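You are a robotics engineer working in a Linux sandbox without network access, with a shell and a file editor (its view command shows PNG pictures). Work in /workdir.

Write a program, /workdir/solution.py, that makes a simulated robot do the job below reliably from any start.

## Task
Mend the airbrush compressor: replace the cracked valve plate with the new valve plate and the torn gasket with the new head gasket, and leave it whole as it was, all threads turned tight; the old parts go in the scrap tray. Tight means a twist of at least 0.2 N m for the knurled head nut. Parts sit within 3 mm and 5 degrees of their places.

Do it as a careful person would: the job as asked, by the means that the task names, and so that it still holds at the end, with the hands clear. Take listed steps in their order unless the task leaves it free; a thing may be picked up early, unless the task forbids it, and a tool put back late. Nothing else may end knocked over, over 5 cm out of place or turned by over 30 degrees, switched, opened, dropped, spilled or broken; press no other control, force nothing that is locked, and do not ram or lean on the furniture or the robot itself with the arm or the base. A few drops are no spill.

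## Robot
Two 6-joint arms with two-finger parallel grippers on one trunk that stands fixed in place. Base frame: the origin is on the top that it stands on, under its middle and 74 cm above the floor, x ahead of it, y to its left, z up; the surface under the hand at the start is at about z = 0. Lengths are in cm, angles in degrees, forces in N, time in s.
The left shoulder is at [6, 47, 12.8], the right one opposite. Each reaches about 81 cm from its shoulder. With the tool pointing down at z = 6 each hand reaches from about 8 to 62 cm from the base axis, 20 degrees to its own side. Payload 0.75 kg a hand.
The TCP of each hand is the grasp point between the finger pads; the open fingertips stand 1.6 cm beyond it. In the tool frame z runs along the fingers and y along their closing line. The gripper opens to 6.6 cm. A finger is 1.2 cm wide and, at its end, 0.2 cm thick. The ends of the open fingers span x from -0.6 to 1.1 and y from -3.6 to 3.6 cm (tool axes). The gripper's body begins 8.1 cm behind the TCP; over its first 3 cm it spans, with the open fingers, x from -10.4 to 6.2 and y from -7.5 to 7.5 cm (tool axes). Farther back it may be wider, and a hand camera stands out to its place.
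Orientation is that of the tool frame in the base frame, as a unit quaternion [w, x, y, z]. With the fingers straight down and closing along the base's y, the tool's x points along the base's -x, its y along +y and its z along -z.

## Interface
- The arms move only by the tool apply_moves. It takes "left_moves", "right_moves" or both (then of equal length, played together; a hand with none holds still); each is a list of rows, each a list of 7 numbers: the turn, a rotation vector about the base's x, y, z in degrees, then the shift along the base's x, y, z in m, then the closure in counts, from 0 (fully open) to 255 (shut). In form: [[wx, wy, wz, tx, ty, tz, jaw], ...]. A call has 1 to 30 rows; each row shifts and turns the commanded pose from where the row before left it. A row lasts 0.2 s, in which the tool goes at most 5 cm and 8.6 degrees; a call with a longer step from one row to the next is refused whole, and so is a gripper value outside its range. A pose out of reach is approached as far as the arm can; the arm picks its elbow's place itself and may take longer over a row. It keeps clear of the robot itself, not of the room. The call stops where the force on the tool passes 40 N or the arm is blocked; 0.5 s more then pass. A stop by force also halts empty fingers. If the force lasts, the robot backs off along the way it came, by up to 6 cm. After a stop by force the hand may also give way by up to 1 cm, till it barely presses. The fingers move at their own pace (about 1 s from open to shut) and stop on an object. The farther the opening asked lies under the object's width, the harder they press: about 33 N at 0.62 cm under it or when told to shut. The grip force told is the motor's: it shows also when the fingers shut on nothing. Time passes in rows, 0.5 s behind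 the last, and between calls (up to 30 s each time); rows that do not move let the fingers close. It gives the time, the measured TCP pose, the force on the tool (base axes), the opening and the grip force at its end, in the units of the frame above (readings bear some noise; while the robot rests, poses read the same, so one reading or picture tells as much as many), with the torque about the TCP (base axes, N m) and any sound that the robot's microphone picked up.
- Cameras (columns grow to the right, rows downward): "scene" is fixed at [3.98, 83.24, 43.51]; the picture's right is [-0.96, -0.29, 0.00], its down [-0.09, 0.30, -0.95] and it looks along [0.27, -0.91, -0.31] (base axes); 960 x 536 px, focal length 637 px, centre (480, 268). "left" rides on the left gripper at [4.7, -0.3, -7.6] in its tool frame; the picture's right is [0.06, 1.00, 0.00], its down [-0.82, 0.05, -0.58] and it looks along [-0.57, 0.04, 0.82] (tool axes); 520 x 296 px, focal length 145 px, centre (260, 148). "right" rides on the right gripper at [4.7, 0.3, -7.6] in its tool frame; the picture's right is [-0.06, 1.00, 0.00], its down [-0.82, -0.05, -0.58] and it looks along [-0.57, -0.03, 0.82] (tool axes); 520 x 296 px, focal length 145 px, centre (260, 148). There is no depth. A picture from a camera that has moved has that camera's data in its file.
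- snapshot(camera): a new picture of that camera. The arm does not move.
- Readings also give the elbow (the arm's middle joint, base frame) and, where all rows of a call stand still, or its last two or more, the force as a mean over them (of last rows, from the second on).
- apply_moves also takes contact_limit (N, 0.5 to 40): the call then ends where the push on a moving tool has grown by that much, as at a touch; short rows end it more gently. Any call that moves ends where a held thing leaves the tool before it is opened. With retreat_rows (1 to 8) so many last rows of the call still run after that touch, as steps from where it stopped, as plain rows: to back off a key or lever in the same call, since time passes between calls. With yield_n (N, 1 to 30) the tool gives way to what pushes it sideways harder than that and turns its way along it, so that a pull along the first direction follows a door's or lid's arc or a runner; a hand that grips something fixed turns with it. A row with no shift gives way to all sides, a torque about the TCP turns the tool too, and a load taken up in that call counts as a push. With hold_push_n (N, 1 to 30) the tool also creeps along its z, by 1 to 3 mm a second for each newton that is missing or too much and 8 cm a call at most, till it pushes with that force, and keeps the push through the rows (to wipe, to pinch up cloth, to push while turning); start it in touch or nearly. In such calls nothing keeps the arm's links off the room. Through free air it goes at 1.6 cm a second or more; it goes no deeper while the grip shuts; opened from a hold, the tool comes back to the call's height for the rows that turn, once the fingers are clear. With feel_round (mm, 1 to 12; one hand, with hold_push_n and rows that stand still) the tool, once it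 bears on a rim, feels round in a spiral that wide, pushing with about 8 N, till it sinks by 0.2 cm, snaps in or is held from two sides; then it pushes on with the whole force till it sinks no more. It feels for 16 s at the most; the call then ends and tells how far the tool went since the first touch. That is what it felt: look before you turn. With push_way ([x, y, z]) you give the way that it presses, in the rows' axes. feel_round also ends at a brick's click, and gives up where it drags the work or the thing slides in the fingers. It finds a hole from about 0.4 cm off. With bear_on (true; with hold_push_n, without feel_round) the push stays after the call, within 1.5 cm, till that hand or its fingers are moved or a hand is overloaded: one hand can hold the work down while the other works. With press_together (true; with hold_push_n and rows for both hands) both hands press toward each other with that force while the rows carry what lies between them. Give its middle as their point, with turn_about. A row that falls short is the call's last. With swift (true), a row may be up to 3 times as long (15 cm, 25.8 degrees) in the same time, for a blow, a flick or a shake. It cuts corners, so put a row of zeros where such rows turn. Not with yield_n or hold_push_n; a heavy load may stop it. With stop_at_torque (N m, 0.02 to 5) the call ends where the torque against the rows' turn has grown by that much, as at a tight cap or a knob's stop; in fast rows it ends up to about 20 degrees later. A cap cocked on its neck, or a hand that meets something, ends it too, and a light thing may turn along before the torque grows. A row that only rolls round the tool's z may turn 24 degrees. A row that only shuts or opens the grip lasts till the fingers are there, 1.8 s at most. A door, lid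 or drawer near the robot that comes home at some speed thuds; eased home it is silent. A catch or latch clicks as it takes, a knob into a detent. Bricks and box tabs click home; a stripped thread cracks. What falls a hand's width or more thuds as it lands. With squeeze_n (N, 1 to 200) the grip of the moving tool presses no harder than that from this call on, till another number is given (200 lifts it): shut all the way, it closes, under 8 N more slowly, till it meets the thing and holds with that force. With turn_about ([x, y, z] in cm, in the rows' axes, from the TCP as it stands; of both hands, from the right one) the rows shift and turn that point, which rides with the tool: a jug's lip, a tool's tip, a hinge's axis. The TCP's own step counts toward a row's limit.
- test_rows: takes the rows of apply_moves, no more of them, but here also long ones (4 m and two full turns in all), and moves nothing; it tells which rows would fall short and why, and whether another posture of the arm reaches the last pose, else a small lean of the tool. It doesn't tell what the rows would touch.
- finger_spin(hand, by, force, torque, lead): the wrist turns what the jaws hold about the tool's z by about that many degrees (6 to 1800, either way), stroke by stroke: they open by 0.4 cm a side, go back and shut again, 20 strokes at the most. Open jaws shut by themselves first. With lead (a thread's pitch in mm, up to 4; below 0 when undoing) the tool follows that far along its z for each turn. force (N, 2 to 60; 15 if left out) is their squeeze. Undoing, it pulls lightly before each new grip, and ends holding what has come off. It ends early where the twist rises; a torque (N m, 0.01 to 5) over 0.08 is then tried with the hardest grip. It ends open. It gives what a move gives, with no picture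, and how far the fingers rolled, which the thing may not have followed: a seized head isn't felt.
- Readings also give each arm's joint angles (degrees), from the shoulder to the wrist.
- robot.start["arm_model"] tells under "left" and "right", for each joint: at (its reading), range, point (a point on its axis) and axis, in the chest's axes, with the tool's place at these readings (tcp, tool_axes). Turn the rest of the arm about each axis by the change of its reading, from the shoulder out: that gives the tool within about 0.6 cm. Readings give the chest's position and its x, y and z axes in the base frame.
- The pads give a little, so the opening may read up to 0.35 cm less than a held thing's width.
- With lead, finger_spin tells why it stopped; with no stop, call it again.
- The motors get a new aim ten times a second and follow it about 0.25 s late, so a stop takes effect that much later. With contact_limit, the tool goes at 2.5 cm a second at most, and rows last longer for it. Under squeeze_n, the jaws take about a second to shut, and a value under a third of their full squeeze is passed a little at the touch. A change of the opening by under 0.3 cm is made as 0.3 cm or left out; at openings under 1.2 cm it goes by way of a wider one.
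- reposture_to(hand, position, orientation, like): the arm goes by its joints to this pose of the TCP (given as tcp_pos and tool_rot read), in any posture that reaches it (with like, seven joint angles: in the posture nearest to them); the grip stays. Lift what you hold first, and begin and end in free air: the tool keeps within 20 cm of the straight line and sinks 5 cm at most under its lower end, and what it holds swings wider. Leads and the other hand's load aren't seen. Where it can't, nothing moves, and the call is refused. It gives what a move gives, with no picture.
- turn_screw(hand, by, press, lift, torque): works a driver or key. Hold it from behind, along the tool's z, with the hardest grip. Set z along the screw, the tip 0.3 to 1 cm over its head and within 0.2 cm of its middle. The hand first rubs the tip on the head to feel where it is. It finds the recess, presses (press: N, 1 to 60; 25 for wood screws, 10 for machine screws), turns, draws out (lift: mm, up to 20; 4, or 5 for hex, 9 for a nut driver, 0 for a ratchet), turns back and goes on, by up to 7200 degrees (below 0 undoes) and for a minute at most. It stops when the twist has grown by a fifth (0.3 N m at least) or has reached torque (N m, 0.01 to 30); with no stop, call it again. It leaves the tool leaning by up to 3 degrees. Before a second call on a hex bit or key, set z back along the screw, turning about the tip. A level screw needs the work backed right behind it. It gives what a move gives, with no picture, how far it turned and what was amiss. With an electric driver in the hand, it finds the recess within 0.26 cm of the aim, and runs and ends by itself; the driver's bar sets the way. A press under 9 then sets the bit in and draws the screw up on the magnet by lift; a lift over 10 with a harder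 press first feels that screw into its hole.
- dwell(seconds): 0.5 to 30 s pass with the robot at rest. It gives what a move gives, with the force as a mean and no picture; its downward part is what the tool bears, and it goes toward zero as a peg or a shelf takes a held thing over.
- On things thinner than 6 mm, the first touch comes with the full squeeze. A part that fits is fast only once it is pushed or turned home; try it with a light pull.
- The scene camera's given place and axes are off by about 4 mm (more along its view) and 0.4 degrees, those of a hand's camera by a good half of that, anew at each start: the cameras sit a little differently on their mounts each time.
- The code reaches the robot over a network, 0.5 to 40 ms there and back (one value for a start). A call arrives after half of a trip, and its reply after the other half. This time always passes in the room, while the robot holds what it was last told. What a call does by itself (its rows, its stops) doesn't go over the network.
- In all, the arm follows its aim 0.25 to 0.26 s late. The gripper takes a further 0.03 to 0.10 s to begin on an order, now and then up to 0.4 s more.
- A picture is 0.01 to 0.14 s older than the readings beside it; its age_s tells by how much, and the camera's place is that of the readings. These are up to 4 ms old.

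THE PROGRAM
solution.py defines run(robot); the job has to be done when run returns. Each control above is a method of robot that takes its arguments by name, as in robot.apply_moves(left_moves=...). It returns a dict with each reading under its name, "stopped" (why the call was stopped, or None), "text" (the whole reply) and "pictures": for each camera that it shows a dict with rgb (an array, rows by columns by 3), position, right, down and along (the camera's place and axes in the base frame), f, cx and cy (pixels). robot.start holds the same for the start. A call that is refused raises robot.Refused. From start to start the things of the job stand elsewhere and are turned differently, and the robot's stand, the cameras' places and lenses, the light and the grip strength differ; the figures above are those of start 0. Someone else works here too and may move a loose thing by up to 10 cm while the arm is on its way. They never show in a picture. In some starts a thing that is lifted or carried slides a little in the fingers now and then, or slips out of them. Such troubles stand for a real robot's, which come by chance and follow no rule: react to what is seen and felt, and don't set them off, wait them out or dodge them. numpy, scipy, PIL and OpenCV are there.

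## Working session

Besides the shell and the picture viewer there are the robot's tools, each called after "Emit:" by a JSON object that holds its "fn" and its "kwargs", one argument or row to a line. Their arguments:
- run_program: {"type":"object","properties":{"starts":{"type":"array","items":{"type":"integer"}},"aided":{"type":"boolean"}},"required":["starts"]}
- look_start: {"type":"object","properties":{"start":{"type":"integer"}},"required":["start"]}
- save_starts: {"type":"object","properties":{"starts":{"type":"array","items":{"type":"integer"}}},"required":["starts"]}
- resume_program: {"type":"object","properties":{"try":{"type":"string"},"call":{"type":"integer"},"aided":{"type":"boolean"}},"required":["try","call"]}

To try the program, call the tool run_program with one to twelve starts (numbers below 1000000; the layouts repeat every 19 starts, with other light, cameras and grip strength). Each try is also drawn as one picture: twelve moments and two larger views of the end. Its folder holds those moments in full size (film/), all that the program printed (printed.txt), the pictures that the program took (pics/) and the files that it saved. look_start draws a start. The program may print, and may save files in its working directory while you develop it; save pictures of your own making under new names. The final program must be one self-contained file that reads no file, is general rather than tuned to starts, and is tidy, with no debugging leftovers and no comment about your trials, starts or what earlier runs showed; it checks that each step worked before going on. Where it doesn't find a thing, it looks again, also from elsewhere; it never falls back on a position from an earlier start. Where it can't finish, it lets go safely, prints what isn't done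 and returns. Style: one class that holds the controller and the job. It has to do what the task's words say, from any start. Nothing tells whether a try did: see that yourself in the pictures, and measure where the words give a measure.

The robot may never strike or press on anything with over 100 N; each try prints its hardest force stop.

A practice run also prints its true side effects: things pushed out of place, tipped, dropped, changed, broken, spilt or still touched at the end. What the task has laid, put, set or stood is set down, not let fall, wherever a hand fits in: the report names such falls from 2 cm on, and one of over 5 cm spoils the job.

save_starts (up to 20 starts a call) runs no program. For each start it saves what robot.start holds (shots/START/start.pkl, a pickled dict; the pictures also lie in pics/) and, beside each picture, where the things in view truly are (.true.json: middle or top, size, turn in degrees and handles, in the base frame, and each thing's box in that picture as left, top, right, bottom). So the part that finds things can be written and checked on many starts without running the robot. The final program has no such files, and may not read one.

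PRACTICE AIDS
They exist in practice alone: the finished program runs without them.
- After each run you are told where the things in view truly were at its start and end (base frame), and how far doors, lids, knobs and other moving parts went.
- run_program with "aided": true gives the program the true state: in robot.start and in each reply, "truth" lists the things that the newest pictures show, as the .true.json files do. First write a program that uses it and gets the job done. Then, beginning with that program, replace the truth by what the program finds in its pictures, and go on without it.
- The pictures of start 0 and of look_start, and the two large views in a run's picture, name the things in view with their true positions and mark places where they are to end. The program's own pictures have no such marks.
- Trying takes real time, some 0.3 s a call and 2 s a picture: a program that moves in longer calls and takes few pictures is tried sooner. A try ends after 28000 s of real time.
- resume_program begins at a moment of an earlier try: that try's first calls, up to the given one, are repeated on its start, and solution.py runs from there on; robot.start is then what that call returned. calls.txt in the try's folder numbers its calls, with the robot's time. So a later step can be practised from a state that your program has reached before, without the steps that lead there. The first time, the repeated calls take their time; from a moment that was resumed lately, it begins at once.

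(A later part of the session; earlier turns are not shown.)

```bash
cd /workdir/w; sed -n 700,1030p core.py
```

```text
                       (frame, (7, -9.2), (11.5, 0), 10.2)]
        for name in self.borne_by('table'):
            if name not in without:
                place, half = self.where(name), np.array(PARTS[name][:2]) / 2
                blocks.append((inv(place), -half, half, place[2, 3] + PARTS[name].height))
        return blocks

    def hand_points(self, hand, tool, opening, carrying=True):
        """Points on the underside of the fingers, the hand, the forearm and what is held."""
        half = opening / 2
        points = [lattice((-.7, 1.2), (-half - out, half + out), (z,)) for out, z in ((.3, 1.6), (2, -1.2), (4, -4))]
        points.append(lattice(np.linspace(-10.4, 6.2, 5), np.linspace(-7.5, 7.5, 5), (-7.8,)))
        for name in self.borne_by(hand) * carrying:
            x, y = np.array(PARTS[name][:2]) / 2
            points.append(moved(self.things[name][1], lattice((-x, 0, x), (-y, y), (0,))))
        forearm = SHOULDER[hand] + np.linspace(.5, 1, 9)[:, None] * self.arm_line(hand, tool) - [0, 0, 4]
        return np.vstack([moved(tool, np.vstack(points)), forearm])

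    @staticmethod
    def intrusion(points, blocks, margin):
        """How far the points have to rise to be over all blocks that they come that near."""
        depth = -np.inf
        for frame, low, high, top in blocks:
            within = moved(frame, points)[:, :2]
            within = ((within > np.subtract(low, margin)) & (within < np.add(high, margin))).all(1)
            depth = max(depth, top - points[within, 2].min(initial=np.inf))
        return depth

    def travel(self, hand, goal, descend=True):
        """Goes to a true tool pose: straight up, over all that is in the way, and straight down if it is to descend."""
        start, end = self.stance(hand, self.tool(hand)), self.stance(hand, goal)
        start[5] = self.wrist_yaw(hand) + wrap(start[5] - self.wrist_yaw(hand))
        way = end - start
        path = np.linspace(start, end, int(max(norm(way[:3]) / 2.8, norm(way[3:]) / 7)) + 2)
        blocks = self.obstacles() + [(np.eye(4), (-99, -99), (99, 99), 2.6)]
        needed = []
        for stance in path:
            points = self.hand_points(hand, self.from_stance(hand, stance), self.reading[hand + '_grip_width'])
            needed.append(stance[2] + max(0, self.intrusion(points, blocks, 2.5) + 1.7))
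        path[:, 2] = (needed - 1.2 * norm(path[:, None, :2] - path[:, :2], axis=2)).max(1)
        rise, fall = (np.linspace(a, b, int(abs(a[2] - b[2]) / 2) + 2) for a, b in ((start, path[0]), (path[-1], end)))
        joints, aims = self.joints(hand), []
        for stance in (*rise[1:-1], *path[int(path[0, 2] < start[2] + .5):], *fall[1:][:99 * descend]):
            tool = self.reachable(hand, self.from_stance(hand, stance))
            joints = self.inverse(hand, tool, joints)
            aims.append(self.command_for(hand, tool, joints))
        stopped = self.play(hand, aims)
        miss = twist_of(inv(tool) @ self.tool(hand))
        if not stopped and (norm(miss[:3]) > 2 or norm(miss[3:]) > 2):     # the command is not where it was reckoned
            self.aim[hand] = self.command_for(hand, self.tool(hand), self.joints(hand))
            stopped = self.play(hand, aims[-1:]) if norm(miss[:3]) < 5 else 'out of reach'
        if stopped:
            raise LookupError(f'the {hand} arm did not arrive ({stopped})')

    def command_for(self, hand, tool, joints):
        """The command under which the arm, with its errors and its sag, comes to rest at a true tool pose."""
        sag = np.array([0, -.026 * norm(self.arm_line(hand, tool)[:2]), -.35, 0, 0, 0])
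        return self.displacement(hand, joints, sag - self.state[self.share(hand)[:6]]) @ tool

    def reposture(self, hand, goal):
        """Goes by the joints, in free air; afterwards the commanded pose is known exactly."""
        x, y, z, w = Rotation.from_matrix(goal[:3, :3]).as_quat().tolist()
        self.reading = self.robot.reposture_to(hand=hand, position=goal[:3, 3].tolist(), orientation=[w, x, y, z],
                                               like=[float(angle) for angle in self.reading[hand + '_joint angles']])
        self.aim[hand] = goal

    def nudge(self, hand, goal, rise, slack=0., lean=True):
        """One step: shifts the command up or down and toward the upright line through the goal.

        With slack the hand is guided by something, and sideways errors up to that size are let be.
        """
        now, aim = self.tool(hand), self.aim[hand]
        goal = self.reachable(hand, raised(goal, now[2, 3] + rise - goal[2, 3]))
        miss, turn = np.r_[goal[:2, 3] - now[:2, 3], 0], turn_of(goal @ inv(now))
        if slack:
            shift = .4 * miss * max(0, 1 - slack / max(norm(miss), 1e-9))
        else:
            # The waist only turns once its command leads by its dead band.
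            line = self.arm_line(hand, self.read_pose(hand))
            side = np.cross([0, 0, 1], line) / norm(line[:2])
            side *= np.sign(miss @ side)
            lead = (self.arm_line(hand, aim) - line) @ side
            shift = .7 * miss + side * max(0, .0042 * norm(line[:2]) - lead) * (miss @ side > .04)
        spin = (turn @ now[:3, 2]) * now[:3, 2]
        turn = .6 * spin * (norm(spin) > .3 + 10 * slack) + .7 * (turn - spin) * (norm(turn - spin) > (.5 if lean else 1.5))
        aim = pose(aim[:3, 3] + shift + [0, 0, rise], turn) @ pose(-aim[:3, 3]) @ aim
        return self.play(hand, [aim, aim])

    def lower(self, hand, goal, until, longest=1., slack=0., lean=True):
        """Comes down on a tool pose until it is that far above it, or bears on something. Returns the height."""
        lowest, idle = np.inf, 0
        while True:
            height = self.tool(hand)[2, 3] - goal[2, 3]
            if height < lowest - .06:
                lowest, idle = height, 0
            if height < until + .07:
                return height
            if idle > (.5 if height < .3 else 1.2) or self.reading[hand + '_wrist_force'][2] > TOUCH:
                self.play(hand, [raised(self.aim[hand], idle + .1)])
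                return height
            step = np.clip(.45 * (height - max(until, 0)), .15, longest)
            if self.nudge(hand, goal, -step, slack, lean and height - max(until, 0) > .5):
                return height
            idle += step

    def lift(self, hand, by, slack=0.):
        """Rises straight up. False if something holds the hand down."""
        goal = self.tool(hand)
        highest, idle = -np.inf, 0
        while True:
            height = self.tool(hand)[2, 3] - goal[2, 3]
            if height > highest + .15:
                highest, idle = height, 0
            if height > by - .3:
                return True
            if idle > 2 or self.nudge(hand, goal, .7, slack, False):
                return False
            idle += .7

    def stand_aside(self, hand):
        rest = self.from_stance(hand, (30, .94 * SHOULDER[hand][1], 28, 0, 0, 0))
        if norm(self.tool(hand)[:3, 3] - rest[:3, 3]) > 5:
            self.travel(hand, rest)
            self.reposture(hand, self.aim[hand])

    def take_turn(self, hand):
        """Makes room for a hand."""
        self.stand_aside(HANDS[1 - HANDS.index(hand)])

    @staticmethod
    def nearest(place):
        """The hands, the nearer one first."""
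        return sorted(HANDS, key=lambda hand: norm(place[:2, 3] - SHOULDER[hand][:2]))

    # ---------------------------------------------------------------- finding things

    @staticmethod
    def outlooks(hand):
        """Tool poses from which a hand's camera sees its half of the table."""
        side = np.sign(SHOULDER[hand][1])
        return [pose((x, y * side, 31), (0, lean, 0)) @ DOWN for x, y, lean in ((22, 26, 18), (25, 20, 0), (38, 20, 0))]

    def views(self, hand, place, height, yaws):
        """Pictures of a place from above it, or from as near as the hand gets."""
        line = place[:2, 3] - SHOULDER[hand][:2]
        span = np.sqrt((REACH - 1) ** 2 - (height + WRIST - SHOULDER[hand][2]) ** 2)
        spot = SHOULDER[hand][:2] + line * np.clip(norm(line) - 2, 18, span) / norm(line)
        self.take_turn(hand)
        for yaw in yaws:
            self.travel(hand, self.from_stance(hand, (*spot, height, 0, 0, yaw)), False)
            yield self.look(hand)

    def survey(self):
        """Finds the compressor, learns both arms' errors from it, and finds the spares, the tray and free room."""
        pictures = []
        for hand in HANDS:
            self.reposture(hand, self.outlooks(hand)[0])
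        for hand in HANDS:
            for outlook in self.outlooks(hand):
                self.travel(hand, outlook)
                pictures.append(self.look(hand))
        if not self.search(pictures, 'compressor'):
            self.hunt('compressor')
        for hand in self.nearest(self.where('compressor'))[::-1]:
            sights = 0
            for picture in self.views(hand, self.where('compressor'), 25, (0, 50, 100, -50, -100)):
                sights += self.sight(picture, 'compressor', span=24) or self.search([picture], 'compressor')
            if sights < 2:
                raise RuntimeError(f'the {hand} camera does not make out the compressor')
        for picture in pictures:
            self.chart(picture)
        for name in (*SPARES, 'scrap tray'):
            if not self.search(pictures, name):
                self.hunt(name)

    def hunt(self, name):
        """Looks for a thing from above its last place, then from all round."""
        known = self.located if name == 'compressor' else name in self.things
        last = self.where(name) if known else flat(30, 0)
        for hand in self.nearest(last):
            for height, radius in ((16, 16), (26, 48)) if name != 'compressor' else ((26, 48),):
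                for picture in self.views(hand, last, height, (0, 90, -90)):
                    if self.search([picture], name, last[:2, 3], radius):
                        return
            for outlook in self.outlooks(hand):
                self.travel(hand, outlook)
                if self.search([self.look(hand)], name):
                    return
        raise RuntimeError(f'the {name} is nowhere to be seen')

    def review(self, name):
        """Finds the tray or the compressor afresh, from high above."""
        last = self.where(name)
        for picture in self.views(self.nearest(last)[0], last, 28, (0, 90, -90)):
            if self.search([picture], name, last[:2, 3], 24):
                return
        self.hunt(name)

    def retrieve(self, name):
        """Finds a lost part: on the studs if it was over them, else wherever it lies."""
        if name == 'compressor':
            return self.review(name)
        last, seat = self.where(name), self.destination(name, 'fit')
        if norm(last[:2, 3] - seat[:2, 3]) < 3:
            self.note(name, 'compressor', seat)
            for picture in self.views(self.nearest(seat)[0], seat, 23, (0, 60, -60)):
                if self.sits(picture, name):
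                    return
        self.note(name, 'table', flat(*last[:2, 3], bearing(last[:, 0])))
        self.hunt(name)

    def sits(self, picture, name):
        """Whether the picture shows a part of the compressor right where it is noted."""
        seat = self.things[name]
        seen = self.sight(picture, name)
        off = twist_of(inv(seat[1]) @ self.things[name][1])
        self.things[name] = seat
        return seen and norm(off[:2]) < .4 and abs(off[2]) < .35 and norm(off[3:5]) < 5

    def confirm(self, picture, name, tolerance=2.):
        """Makes sure that a thing is about where it was taken to be, and notes exactly where."""
        before = self.where(name)
        match = self.sight(picture, name)
        if match < (MATCH if name == 'compressor' else SURE):
            if not (self.search([picture], name, before[:2, 3], 16, max(MATCH, match + .08)) or match):
                raise self.missed(name, 'is not seen')
        change = twist_of(inv(before) @ self.where(name))
        if norm(change[:2]) > tolerance or (abs(change[5]) > 12 and not self.is_round(name)):
            raise LookupError(f'the {name} has moved')

    # ---------------------------------------------------------------- planning

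    @staticmethod
    def hold(name, lean, yaw=0):
        """The tool's pose in a part's frame: across its middle, the fingertips near its underside."""
        part = PARTS[name]
        tips = part.spare + .6 * abs(np.sin(np.radians(lean)))
        depth = FINGERTIP - (part.height / 2 - tips) / np.cos(np.radians(lean))
        return flat(0, 0, yaw, part.height / 2) @ pose(turn=(0, -lean, 0)) @ DOWN @ pose((0, 0, -depth))

    @staticmethod
    def headroom(place):
        """From how far above a part's place the hand comes down on it."""
        return (STUD_TIP + 1.9 if place[2, 3] > 10 else max(5.5, place[2, 3] + 4)) - place[2, 3]

    @staticmethod
    def opening_for(name):
        return min(OPEN, PARTS[name].width + 1.6)

    def workable(self, hand, name, place, hold, margin):
        """The place, for a round part turned to suit, if the hand can work there with that hold; else None."""
        places = [place]
        if self.is_round(name):
            outward = bearing(place[:3, 3] - SHOULDER[hand])
            places = [flat(*place[:2, 3], outward + off, place[2, 3]) for off in (0, 30, -30, 60, -60, 90, -90, 140, -140)]
        blocks = self.obstacles((name, 'scrap tray') if self.in_tray(place) else (name,))
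        for place in places:
            tool = place @ hold
            lines = [self.arm_line(hand, raised(tool, height)) for height in (0, self.headroom(place))]
            spare = max(margin, 0) * (place[2, 3] < 10)
            if (norm(lines[1]) > REACH - spare or norm(lines[0][:2]) < 15 + spare
                    or abs(self.stance(hand, tool)[5]) > 155 - 5 * spare):
                continue
            points = self.hand_points(hand, raised(tool, max(0, -place[2, 3])), self.opening_for(name), False)
            if place[2, 3] > 10 or self.intrusion(points, blocks, margin) < .3 - .3 * margin:
                return place
        return None

    def in_tray(self, place):
        return (abs((inv(self.where('scrap tray')) @ place)[:3, 3]) < [9, 7, 2.5]).all()

    def plan(self, hand, name, start, end, steepest, margin):
        """A hold with which the hand can bring a part from start to end, with both places; or None.

        A part is laid down with a wider margin than it takes to pick it up again.
        """
        if name in self.borne_by(hand):
            hold = inv(self.things[name][1])
            end = self.workable(hand, name, end, hold, .7)
            return None if end is None else (hold, start, end)
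        upper = start if start[2, 3] > end[2, 3] else end
        ahead = 180 * (abs(self.stance(hand, upper @ DOWN)[5]) > 90)
        for lean in sorted(range(-steepest, steepest + 1, 4), key=lambda lean: abs(lean - .1)):
            for yaw in (0,) if self.is_round(name) else (ahead, 180 - ahead):
                hold = self.hold(name, lean, yaw)
                first = self.workable(hand, name, start, hold, margin)
                last = None if first is None else self.workable(hand, name, end, hold, MARGIN)
                if last is not None:
                    return hold, first, last
        return None

    def spots(self, name, hands):
        """Free places on the table where these hands may lay a part down, the handiest first."""
        free = self.free.copy()
        for frame, low, high, _ in self.obstacles((name,)):
            within = moved(frame, GRID)[..., :2]
            free &= ((within < low) | (within > high)).any(-1)
        room = cv2.distanceTransform(np.pad(free, 1).astype('u1'), cv2.DIST_L2, 5)[1:-1:3, 1:-1:3] * CELL
        points, needed = GRID[::3, ::3, :2], 3.5 if self.is_round(name) else 5.5
        reach = np.array([norm(points - SHOULDER[hand][:2], axis=-1) for hand in hands])
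        cost = 4 * np.maximum(needed + 2 - room, 0) + 2 * np.maximum(reach.max(0) - 44, 0)
        cost += .3 * norm(points - self.where('compressor')[:2, 3], axis=-1) + .3 * np.maximum(points[..., 0] - 25, 0)
        if len(hands) == 1:     # the middle is kept for passing parts from hand to hand
            cost += 2 * np.maximum(16 - abs(points[..., 1]), 0)
        usable = (room > needed) & (reach.max(0) < 62) & (reach.min(0) > 17.5)
        return points[usable][np.argsort(cost[usable])][:60]

    def destination(self, name, errand):
        if errand == 'fit':
            return self.where('compressor') @ raised(self.seat(name), THREAD * (name in NUTS))
        taken = [self.things[other][1][0, 3] for other in self.borne_by('scrap tray')]
        return self.where('scrap tray') @ flat(np.copysign(3.4, -taken[0]) if taken else 3.2, 0, 90, .4)

    def route(self, name, errand):
        """The next leg of an errand ('park', 'fit' or 'scrap'): its hand, its plan and what it does."""
        start, bearer = self.where(name), self.things[name][0]
        hands = [bearer] if bearer in HANDS else self.nearest(start)
        yaw = bearing(start[:, 0])
        if errand == 'park':
            for hand in hands:
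                for limits in LIMITS:
                    for spot in self.spots(name, [hand]):
                        for turn in (0, 45, -45, 90)[:1 if self.is_round(name) else 4]:
                            plan = self.plan(hand, name, start, flat(*spot, yaw + turn), *limits)
                            if plan:
                                return hand, plan, errand
            raise RuntimeError(f'there is no room to lay the {name} down')
        end = self.destination(name, errand)
        ends = [end] if errand == 'fit' else [end, end @ flat(0, 0, 180)]
        for limits in LIMITS:
            for hand in sorted(hands, key=self.nearest(end).index):
```

```bash
cd /workdir/w; sed -n 1030,1310p core.py; cat tail.py; cat mk.py
```

```text
            for hand in sorted(hands, key=self.nearest(end).index):
                for end in ends:
                    plan = self.plan(hand, name, start, end, *limits)
                    if plan:
                        return hand, plan, errand
            giver, taker = hands[0], self.nearest(end)[0]
            for spot in self.spots(name, (giver, taker)):
                for turn in (-90, -60, -120, -30, -150, 0):
                    relay = flat(*spot, yaw + wrap(turn - yaw, 180))
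                    plan = self.plan(giver, name, start, relay, *limits)
                    if plan and any(self.onward(taker, name, relay, end, limits[0]) for end in ends):
                        return giver, plan, 'park'
        raise RuntimeError(f'neither hand can bring the {name} to its place')

    def onward(self, hand, name, start, end, steepest):
        """Whether the hand could go on with a part once it lies at start."""
        before, self.things[name] = self.things[name], ('table', start)
        plan = self.plan(hand, name, start, end, steepest, MARGIN)
        self.things[name] = before
        return plan is not None

    # ---------------------------------------------------------------- handling parts

    def carry(self, name, errand):
        """Does an errand with a part, in as many legs as it takes."""
        for _ in range(4):
            if self.things[name][0] == {'park': 'table', 'fit': 'compressor', 'scrap': 'scrap tray'}[errand]:
                return
            hand, (hold, start, end), leg = self.route(name, errand)
            self.take_turn(hand)
            if name not in self.borne_by(hand):
                self.note(name, self.things[name][0], start)
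                self.pick(hand, name, hold)
            {'park': self.set_down, 'fit': self.put_on_studs, 'scrap': self.put_in_tray}[leg](hand, name, end)
        raise LookupError(f'the {name} has not got to its place')

    def pick(self, hand, name, hold):
        fitted = self.things[name][0] == 'compressor'
        landmark = 'compressor' if fitted else name
        self.set_opening(hand, self.opening_for(name))
        self.travel(hand, raised(self.where(name) @ hold, self.headroom(self.where(name))))
        self.confirm(self.look(hand), landmark)
        self.lower(hand, self.level(name) @ hold, PARTS[name].height + .9)
        self.confirm(self.look(hand), landmark, .7)
        if self.lower(hand, self.level(name) @ hold, 0) > .7:
            raise LookupError(f'the fingers met something beside the {name}')
        self.shut(hand, name)
        grip = twist_of(inv(hold) @ inv(self.level(name)) @ self.tool(hand))
        seated = self.things[name]
        self.things[name] = (hand, inv(hold @ pose(grip[:3] * [1, 0, 1], grip[3:] * [0, 1, 0])))
        if not self.lift(hand, self.headroom(self.where(name)) if fitted else 1.5, .06 * fitted):
            self.lower(hand, self.frame(seated[0]) @ seated[1] @ hold, 0, slack=.1)
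            self.things[name] = seated
            raise LookupError(f'the {name} does not come off')
        self.sight(self.look(hand), name)

    def level(self, name):
        """A thing's pose, taken as level unless it plainly is not."""
        place = self.where(name)
        return place if tilt_of(place) > 4 else flat(*place[:2, 3], bearing(place[:, 0]), place[2, 3])

    def tool_for(self, name, place):
        """The tool pose that puts the held part at that place."""
        return place @ inv(self.things[name][1])

    def let_go(self, hand, name, bearer, place, room):
        self.note(name, bearer, place)
        self.open_to(hand, PARTS[name].width + room)
        self.lift(hand, PARTS[name].height + 1.5)

    def set_down(self, hand, name, place, in_tray=False):
        self.travel(hand, raised(self.tool_for(name, place), 3.5))
        self.sight(self.look(hand), name)
        if self.lower(hand, self.tool_for(name, place), -1) > (1.3 if in_tray else .8):
            self.free[norm(GRID - place[:3, 3], axis=-1) < 4] = False
            raise LookupError(f'something is in the way of the {name}')
        self.let_go(hand, name, 'table', self.level(name), .7 if in_tray else 1.4)
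        self.confirm(self.look(hand), name)

    def put_in_tray(self, hand, name, place):
        self.set_down(hand, name, place, True)
        self.review('scrap tray')
        if not self.in_tray(self.where(name)):
            raise LookupError(f'the {name} is not in the tray')
        self.note(name, 'scrap tray', self.where(name))

    def scrap(self, name):
        self.review('scrap tray')
        self.carry(name, 'scrap')

    def put_on_studs(self, hand, name, place):
        """Brings the held part over the studs, feels it onto them, lets it down and checks that it sits."""
        seat = inv(self.where('compressor')) @ place
        entry = STUD_TIP - seat[2, 3]

        def goal(aside=(0, 0)):
            return self.tool_for(name, self.where('compressor') @ seat @ flat(*aside))

        def watch():
            picture = self.look(hand)
            self.sight(picture, name)
            self.confirm(picture, 'compressor')

        self.travel(hand, raised(goal(), entry + 1.9))
        for aside in PROBES:
            watch()
            self.lower(hand, goal(aside), entry + 1, .3)
            watch()
            self.lower(hand, goal(aside), entry + .45, .15, lean=False)
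            watch()
            for _ in range(6):
                if norm(goal(aside)[:2, 3] - self.tool(hand)[:2, 3]) < .05:
                    break
                self.nudge(hand, goal(aside), -.03, lean=False)
            height = self.lower(hand, goal(aside), entry - .7, .15, lean=False)
            if self.is_round(name):
                holes = [(0, 0, 0)]
                if height > entry + .15:    # it hangs lower in the fingers than was thought
                    self.note(name, hand, raised(self.where(name), entry - height))
            else:
                holes = [(-STUD, 0, 0), (STUD, 0, 0)]
                self.sight(self.look(hand), name)
            if moved(self.where(name), holes)[:, 2].max() < STUD_TIP - .4:
                break
            self.lift(hand, 2.2)
        else:
            raise LookupError(f'the {name} does not go onto the studs')
        if self.lower(hand, goal(aside), -1, .7, .08, False) > (.35 if name in NUTS else .5):
            raise LookupError(f'the {name} sticks on the studs')
        self.let_go(hand, name, 'compressor', self.where('compressor') @ seat, 1.4)
        self.check_seat(hand, name)

    def check_seat(self, hand, name):
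        picture = self.look(hand)
        if not (self.sight(picture, 'compressor') and self.sits(picture, name)):
            raise self.missed(name, 'is not seen in its place')

    # ---------------------------------------------------------------- turning nuts

    def reach_nut(self, name, way):
        """Sets the open fingers round a nut, wound back for a stroke. Returns the hand."""
        hand = self.nearest(self.where(name))[0]

        def goal(height=0):
            centre = moved(self.where('compressor'), (PARTS[name].along, 0, self.things[name][1][2, 3] + .65))
            tool = self.reachable(hand, self.from_stance(hand, (*centre + [0, 0, .6], 0, 0, -150 * way)))
            return raised(pose(centre - tool[:3, 3] - .6 * tool[:3, 2]) @ tool, height)

        self.take_turn(hand)
        self.set_opening(hand, 4.2)
        self.travel(hand, goal(3.8))
        self.confirm(self.look(hand), 'compressor')
        self.lower(hand, goal(), 1.9)
        self.confirm(self.look(hand), 'compressor')
        if self.lower(hand, goal(), 0) > .4:
            raise LookupError(f'the fingers met something beside the {name}')
        return hand

    def roll(self, hand, by, stride=23., pitch=0., **options):
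        """Rolls the tool counter-clockwise (seen from above) about its own axis, following a thread."""
        angles = np.linspace(0, -by, int(abs(by) / stride) + 2)[1:]
        return self.play(hand, [self.aim[hand] @ flat(0, 0, angle, pitch * angle / 360) for angle in angles],
                         23.9, **options)

    def grip_nut(self, hand, name, yaw, squeeze):
        """Lets go of a nut, winds the wrist back and grips it anew."""
        self.open_to(hand, 3.6)
        self.roll(hand, yaw - self.wrist_yaw(hand))
        self.shut(hand, name, squeeze)

    def twist(self, hand):
        """The torque against a clockwise roll, with the wrist's friction."""
        return -self.read_pose(hand)[:3, 2] @ self.reading[hand + '_ft_torque']

    def unscrew(self, name):
        if self.things[name][0] == 'compressor':
            hand = self.reach_nut(name, 1)
            for stroke in range(8):
                self.grip_nut(hand, name, -165, 15 if stroke else 200)
                self.roll(hand, 330, 23 if stroke else 6, PITCH)
            self.open_to(hand, 3.6)
            self.things[name], self.wound[name] = ('compressor', raised(self.seat(name), THREAD)), 0
            self.lift(hand, 2.5)
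        self.carry(name, 'park')

    def run_down(self, hand, name, friction):
        """One clockwise stroke, so slow that it ends before the compressor turns along. True if the nut resists."""
        self.grip_nut(hand, name, 165, 10)
        for _ in range(3):
            before = self.wrist_yaw(hand)
            stopped = self.roll(hand, -110, 4, PITCH, stop_at_torque=.12)
            self.wound[name] += before - self.wrist_yaw(hand)
            print('stroke', stopped, self.wound[name], self.twist(hand), self.tool(hand)[2, 3])
            if stopped or self.twist(hand) > friction + .14:
                return True
        return False

    def tighten(self, hand, name, friction):
        """Turns a nut on by small steps with the hardest grip. True once it bears the full twist."""
        self.grip_nut(hand, name, self.wrist_yaw(hand).clip(-70, 165), 200)
        twists = [0]
        while len(twists) < 60 and min(twists[-2:]) < friction + TIGHT:
            self.roll(hand, -1.5)
            twists.append(self.twist(hand))
        print('tight', friction, np.round(twists, 2))
        return min(twists[-2:]) >= friction + TIGHT

    def screw_on(self, name):
        self.carry(name, 'fit')
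        hand = self.reach_nut(name, -1)
        idling = []
        for _ in range(5):
            self.roll(hand, -3)
            idling.append(self.twist(hand))
        print('idle', np.round(idling, 2))
        friction = max(np.median(idling), .08)
        if not any(self.run_down(hand, name, friction) and self.tighten(hand, name, friction) for _ in range(12)):
            raise LookupError(f'the {name} does not get tight')
        self.open_to(hand, 3.6)
        self.things[name] = ('compressor', self.seat(name))
        self.lift(hand, 2.5)
        if self.wound[name] < .6 * 360 * THREAD / PITCH:
            self.unscrew(name)
            raise LookupError(f'the {name} jammed before it was down')
        self.check_seat(hand, name)
        self.stand_aside(hand)

    # ---------------------------------------------------------------- the job

    def steps(self):
        """What is to be done, in order: its wording, its method and that one's arguments."""
        return ([('look round', self.survey)]
                + [(f'take the {name} off', self.unscrew, name) for name in NUTS]
                + [(f'take the {name} off', self.carry, name, 'park') for name in SLEEVES + COVERS]
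                + [(f'scrap the {name}', self.scrap, name) for name in SCRAP]
                + [(f'fit the {name}', self.carry, name, 'fit') for name in SPARES + COVERS[::-1] + SLEEVES]
                + [(f'screw the {name} tight', self.screw_on, name) for name in NUTS])

    def free_hands(self):
        """Opens fingers that hold no part, and lays a held part down."""
        for hand in HANDS:
            if self.jaw[hand] == 255 and not self.borne_by(hand):
                self.open_to(hand, self.reading[hand + '_grip_width'] + 1.1)
            for name in self.borne_by(hand):
                place = inv(self.where('compressor')) @ self.where(name)
                if norm(place[:2, 3]) < 4:
                    self.lift(hand, self.headroom(place), .06)
                self.carry(name, 'park')

    def persist(self, step, *arguments):
        """Does a step; after a trouble frees the hands, finds what is lost and begins anew. True if it is done."""
        for _ in range(10):
            try:
                self.free_hands()
                while self.lost:
                    self.retrieve(self.lost[0])
                    self.lost.pop(0)
                step(*arguments)
                return True
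            except LookupError as trouble:
                print(f'Once more: {trouble}.')
            except (RuntimeError, self.robot.Refused) as trouble:
                print(f'Giving up: {trouble}.')
                break
        self.lost.clear()
        return False

    def mend(self):
        steps = self.steps()
        while steps and self.persist(*steps[0][1:]):
            print(f'Done: {steps.pop(0)[0]}.')
        if steps:
            print(f'Not done: {", ".join(step[0] for step in steps)}.')
        for hand in HANDS:
            self.persist(self.stand_aside, hand)


def run(robot):
    Mender(robot).mend()


# ======================= development harness =======================
import pickle as _pk, copy as _cp, traceback as _tb, base64 as _b64, time as _tm, zlib as _zl
np.set_printoptions(precision=2, suppress=True, linewidth=200)
class _Rob:
    def __init__(s, r, n):
        s.r = r; s.n = n; s.start = r.start; s.Refused = r.Refused; s.truth = r.start.get('truth'); s.log = []; s.known = {}
    def __getattr__(s, k):
        def call(**kw):
            r = getattr(s.r, k)(**kw); s.n += 1
            if 'truth' in r: s.truth = r['truth']
            s.log.append((s.n, k, kw, {a: b for a, b in r.items() if a != 'pictures'}))
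            if k != 'snapshot' and (r.get('stopped') or 'heard' in r['text'] or 'short' in r['text']):
                _say('REPLY', s.n, r.get('stopped'), [l for l in r['text'].split('\n') if 'heard' in l or 'short' in l])
            return r
        return call
_out = open('trace.txt', 'w')
def _say(*a): _out.write(' '.join(map(str, a)) + '\n'); _out.flush()
_print = print
def print(*a): _say('>>', *a); _print(*a) if str(a[0]).startswith(('Once', 'Giving', 'Not')) else None
_TN = {'cracked plate': 'cracked valve plate', 'first sleeve': 'spacer sleeve', 'second sleeve': 'spacer sleeve', 'first nut': 'knurled head nut', 'second nut': 'knurled head nut'}
class Dev(Mender):
    def mem(s): return _cp.deepcopy({k: v for k, v in s.__dict__.items() if k not in ('robot', 'reading', 'shots', 'marks')} | {'reading': {a: b for a, b in s.reading.items() if a not in ('pictures', 'truth', 'text')}})
    def look(s, hand):
        m = s.mem(); p = super().look(hand); s.shots[s.robot.n] = dict(mem=m, truth=s.robot.truth, hand=hand); p['n'] = s.robot.n; p['truth'] = s.robot.truth
        return p
    def develop(s, hand, shot):
        s.shots[-s.robot.n] = {k: v for k, v in shot.items() if k != 'rgb'}; return super().develop(hand, shot)
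    def fit(s, *a):
        r = super().fit(*a); s.ms.append(round(float(r[0]), 2)); return r
    def err(s, name, truth):
        if not truth or (name != 'compressor' and name not in s.things): return ''
        P = s.where(name); C = s.where('compressor')
        if name == 'compressor':
            t = [t for t in truth if t['name'] == 'airbrush compressor']
            if t: s.ct = flat(*t[0]['centre'][:2], t[0]['yaw']) @ flat(0, 1.48)
            return 'off %s' % twist_of(inv(s.ct) @ C)[[0, 1, 5]] if t else ''
        c = moved(P, (0, 0, PARTS[name].height / 2)); t = [t for t in truth if t['name'] == _TN.get(name, name)]
        if not t: return 'no truth'
        t = min(t, key=lambda t: norm(np.array(t['centre']) - c))
        if getattr(s, 'ct', None) is not None: c = moved(s.ct @ inv(C), c)
        return 'ERR %s true %s yaw %s tilt %s' % (c - t['centre'], t['centre'], t['yaw'], t['tilt'])
    def sight(s, picture, name, span=10):
        s.ms = []; b = s.where(name); ok = super().sight(picture, name, span)
        _say('  sight', picture.get('n'), name, s.things[name][0] if name in s.things else '', bool(ok), max(s.ms, default=0), len(s.ms), 'chg', twist_of(inv(b) @ s.where(name)), s.err(name, picture.get('truth')) if ok else '')
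        return ok
    def search(s, pictures, name, *a):
        s.ms = []; ok = super().search(pictures, name, *a)
        _say('  search', pictures[-1].get('n'), name, bool(ok), max(s.ms, default=0), len(s.ms), twist_of(s.where(name)) if ok else '', s.err(name, pictures[-1].get('truth')) if ok else '')
        return ok
    def lower(s, hand, goal, until, *a, **k):
        n = s.robot.n; h = super().lower(hand, goal, until, *a, **k); d = s.tool(hand)
        _say('  lower', s.robot.n, 'calls', s.robot.n - n, 'until %.2f got %.2f' % (until, h), 'miss', d[:2, 3] - goal[:2, 3], turn_of(d @ inv(goal)), 'F', s.reading[hand + '_wrist_force'])
        return h
    def lift(s, hand, by, *a):
        n = s.robot.n; b = s.tool(hand); ok = super().lift(hand, by, *a)
        _say('  lift', s.robot.n, 'calls', s.robot.n - n, ok, s.tool(hand)[:3, 3] - b[:3, 3], 'F', s.reading[hand + '_wrist_force'])
        return ok
    def travel(s, hand, goal, *a):
        super().travel(hand, goal, *a); d = s.tool(hand)
        _say('  travel', s.robot.n, hand, s.stance(hand, goal), 'miss', d[:3, 3] - goal[:3, 3], turn_of(d @ inv(goal)))
    def shut(s, hand, name, *a):
        try: super().shut(hand, name, *a)
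        finally: _say('  shut', s.robot.n, name, s.reading[hand + '_grip_width'], s.reading[hand + '_finger_force'])
    def route(s, name, errand):
        t = _tm.process_time(); r = super().route(name, errand); hand, (hold, a, b), leg = r
        _say(' route', name, errand, hand, leg, 'lean %.0f' % tilt_of(hold @ DOWN), 'to', b[:3, 3], '%.0f' % bearing(b[:, 0]), 'cpu %.1f' % (_tm.process_time() - t)); return r
    def steps(s):
        out = []
        for k, st in list(enumerate(super().steps()))[FIRST:LAST]:
            def go(*a, k=k, st=st):
                s.marks.setdefault(k, (s.robot.n, s.mem())); _say('STEP', k, st[0], 'call', s.robot.n, 'time', s.reading['time'])
                try: st[1](*a)
                finally: s.dump()
            out.append((st[0], go, *st[2:]))
        return out
    def dump(s): _pk.dump(dict(marks=s.marks, shots=s.shots, log=s.robot.log), open('log.pkl', 'wb'))
def run(robot):
    rob = _Rob(robot, CALL)
    if STATE:
        m = Dev.__new__(Dev); m.__dict__.update(_pk.loads(_zl.decompress(_b64.b64decode(STATE)))); m.robot = rob
    else: m = Dev(rob)
    m.shots = {}; m.marks = {}
    try: m.mend()
    except Exception: _say(_tb.format_exc()); _print(_tb.format_exc()[-700:])
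    _say('END', rob.n, m.reading['time'], m.state); m.dump(); _print('END', rob.n, m.reading['time'], 'last step', max(m.marks))
"""mk.py [run first [last]] | mk.py - 0 last | mk.py final"""
import sys,pickle,base64,zlib
a=sys.argv[1:]; src=open('/workdir/w/core.py').read()
if a[:1]!=['final']:
    first=int(a[1]) if len(a)>1 else 0; last=int(a[2]) if len(a)>2 else 99; call=0; state=''
    if a and a[0]!='-':
        call,mem=pickle.load(open(f'/workdir/runs/{a[0]}/log.pkl','rb'))['marks'][first]; state=base64.b64encode(zlib.compress(pickle.dumps(mem))).decode(); print('resume',a[0],'call',call)
    src+=open('/workdir/w/tail.py').read()+f'\nFIRST,LAST,CALL,STATE={first},{last},{call},"{state}"\n'
open('/workdir/solution.py','w').write(src); compile(src,'s','exec')
```

```bash
cd /workdir/w; python3 mk.py
```

```text
(no output)
```

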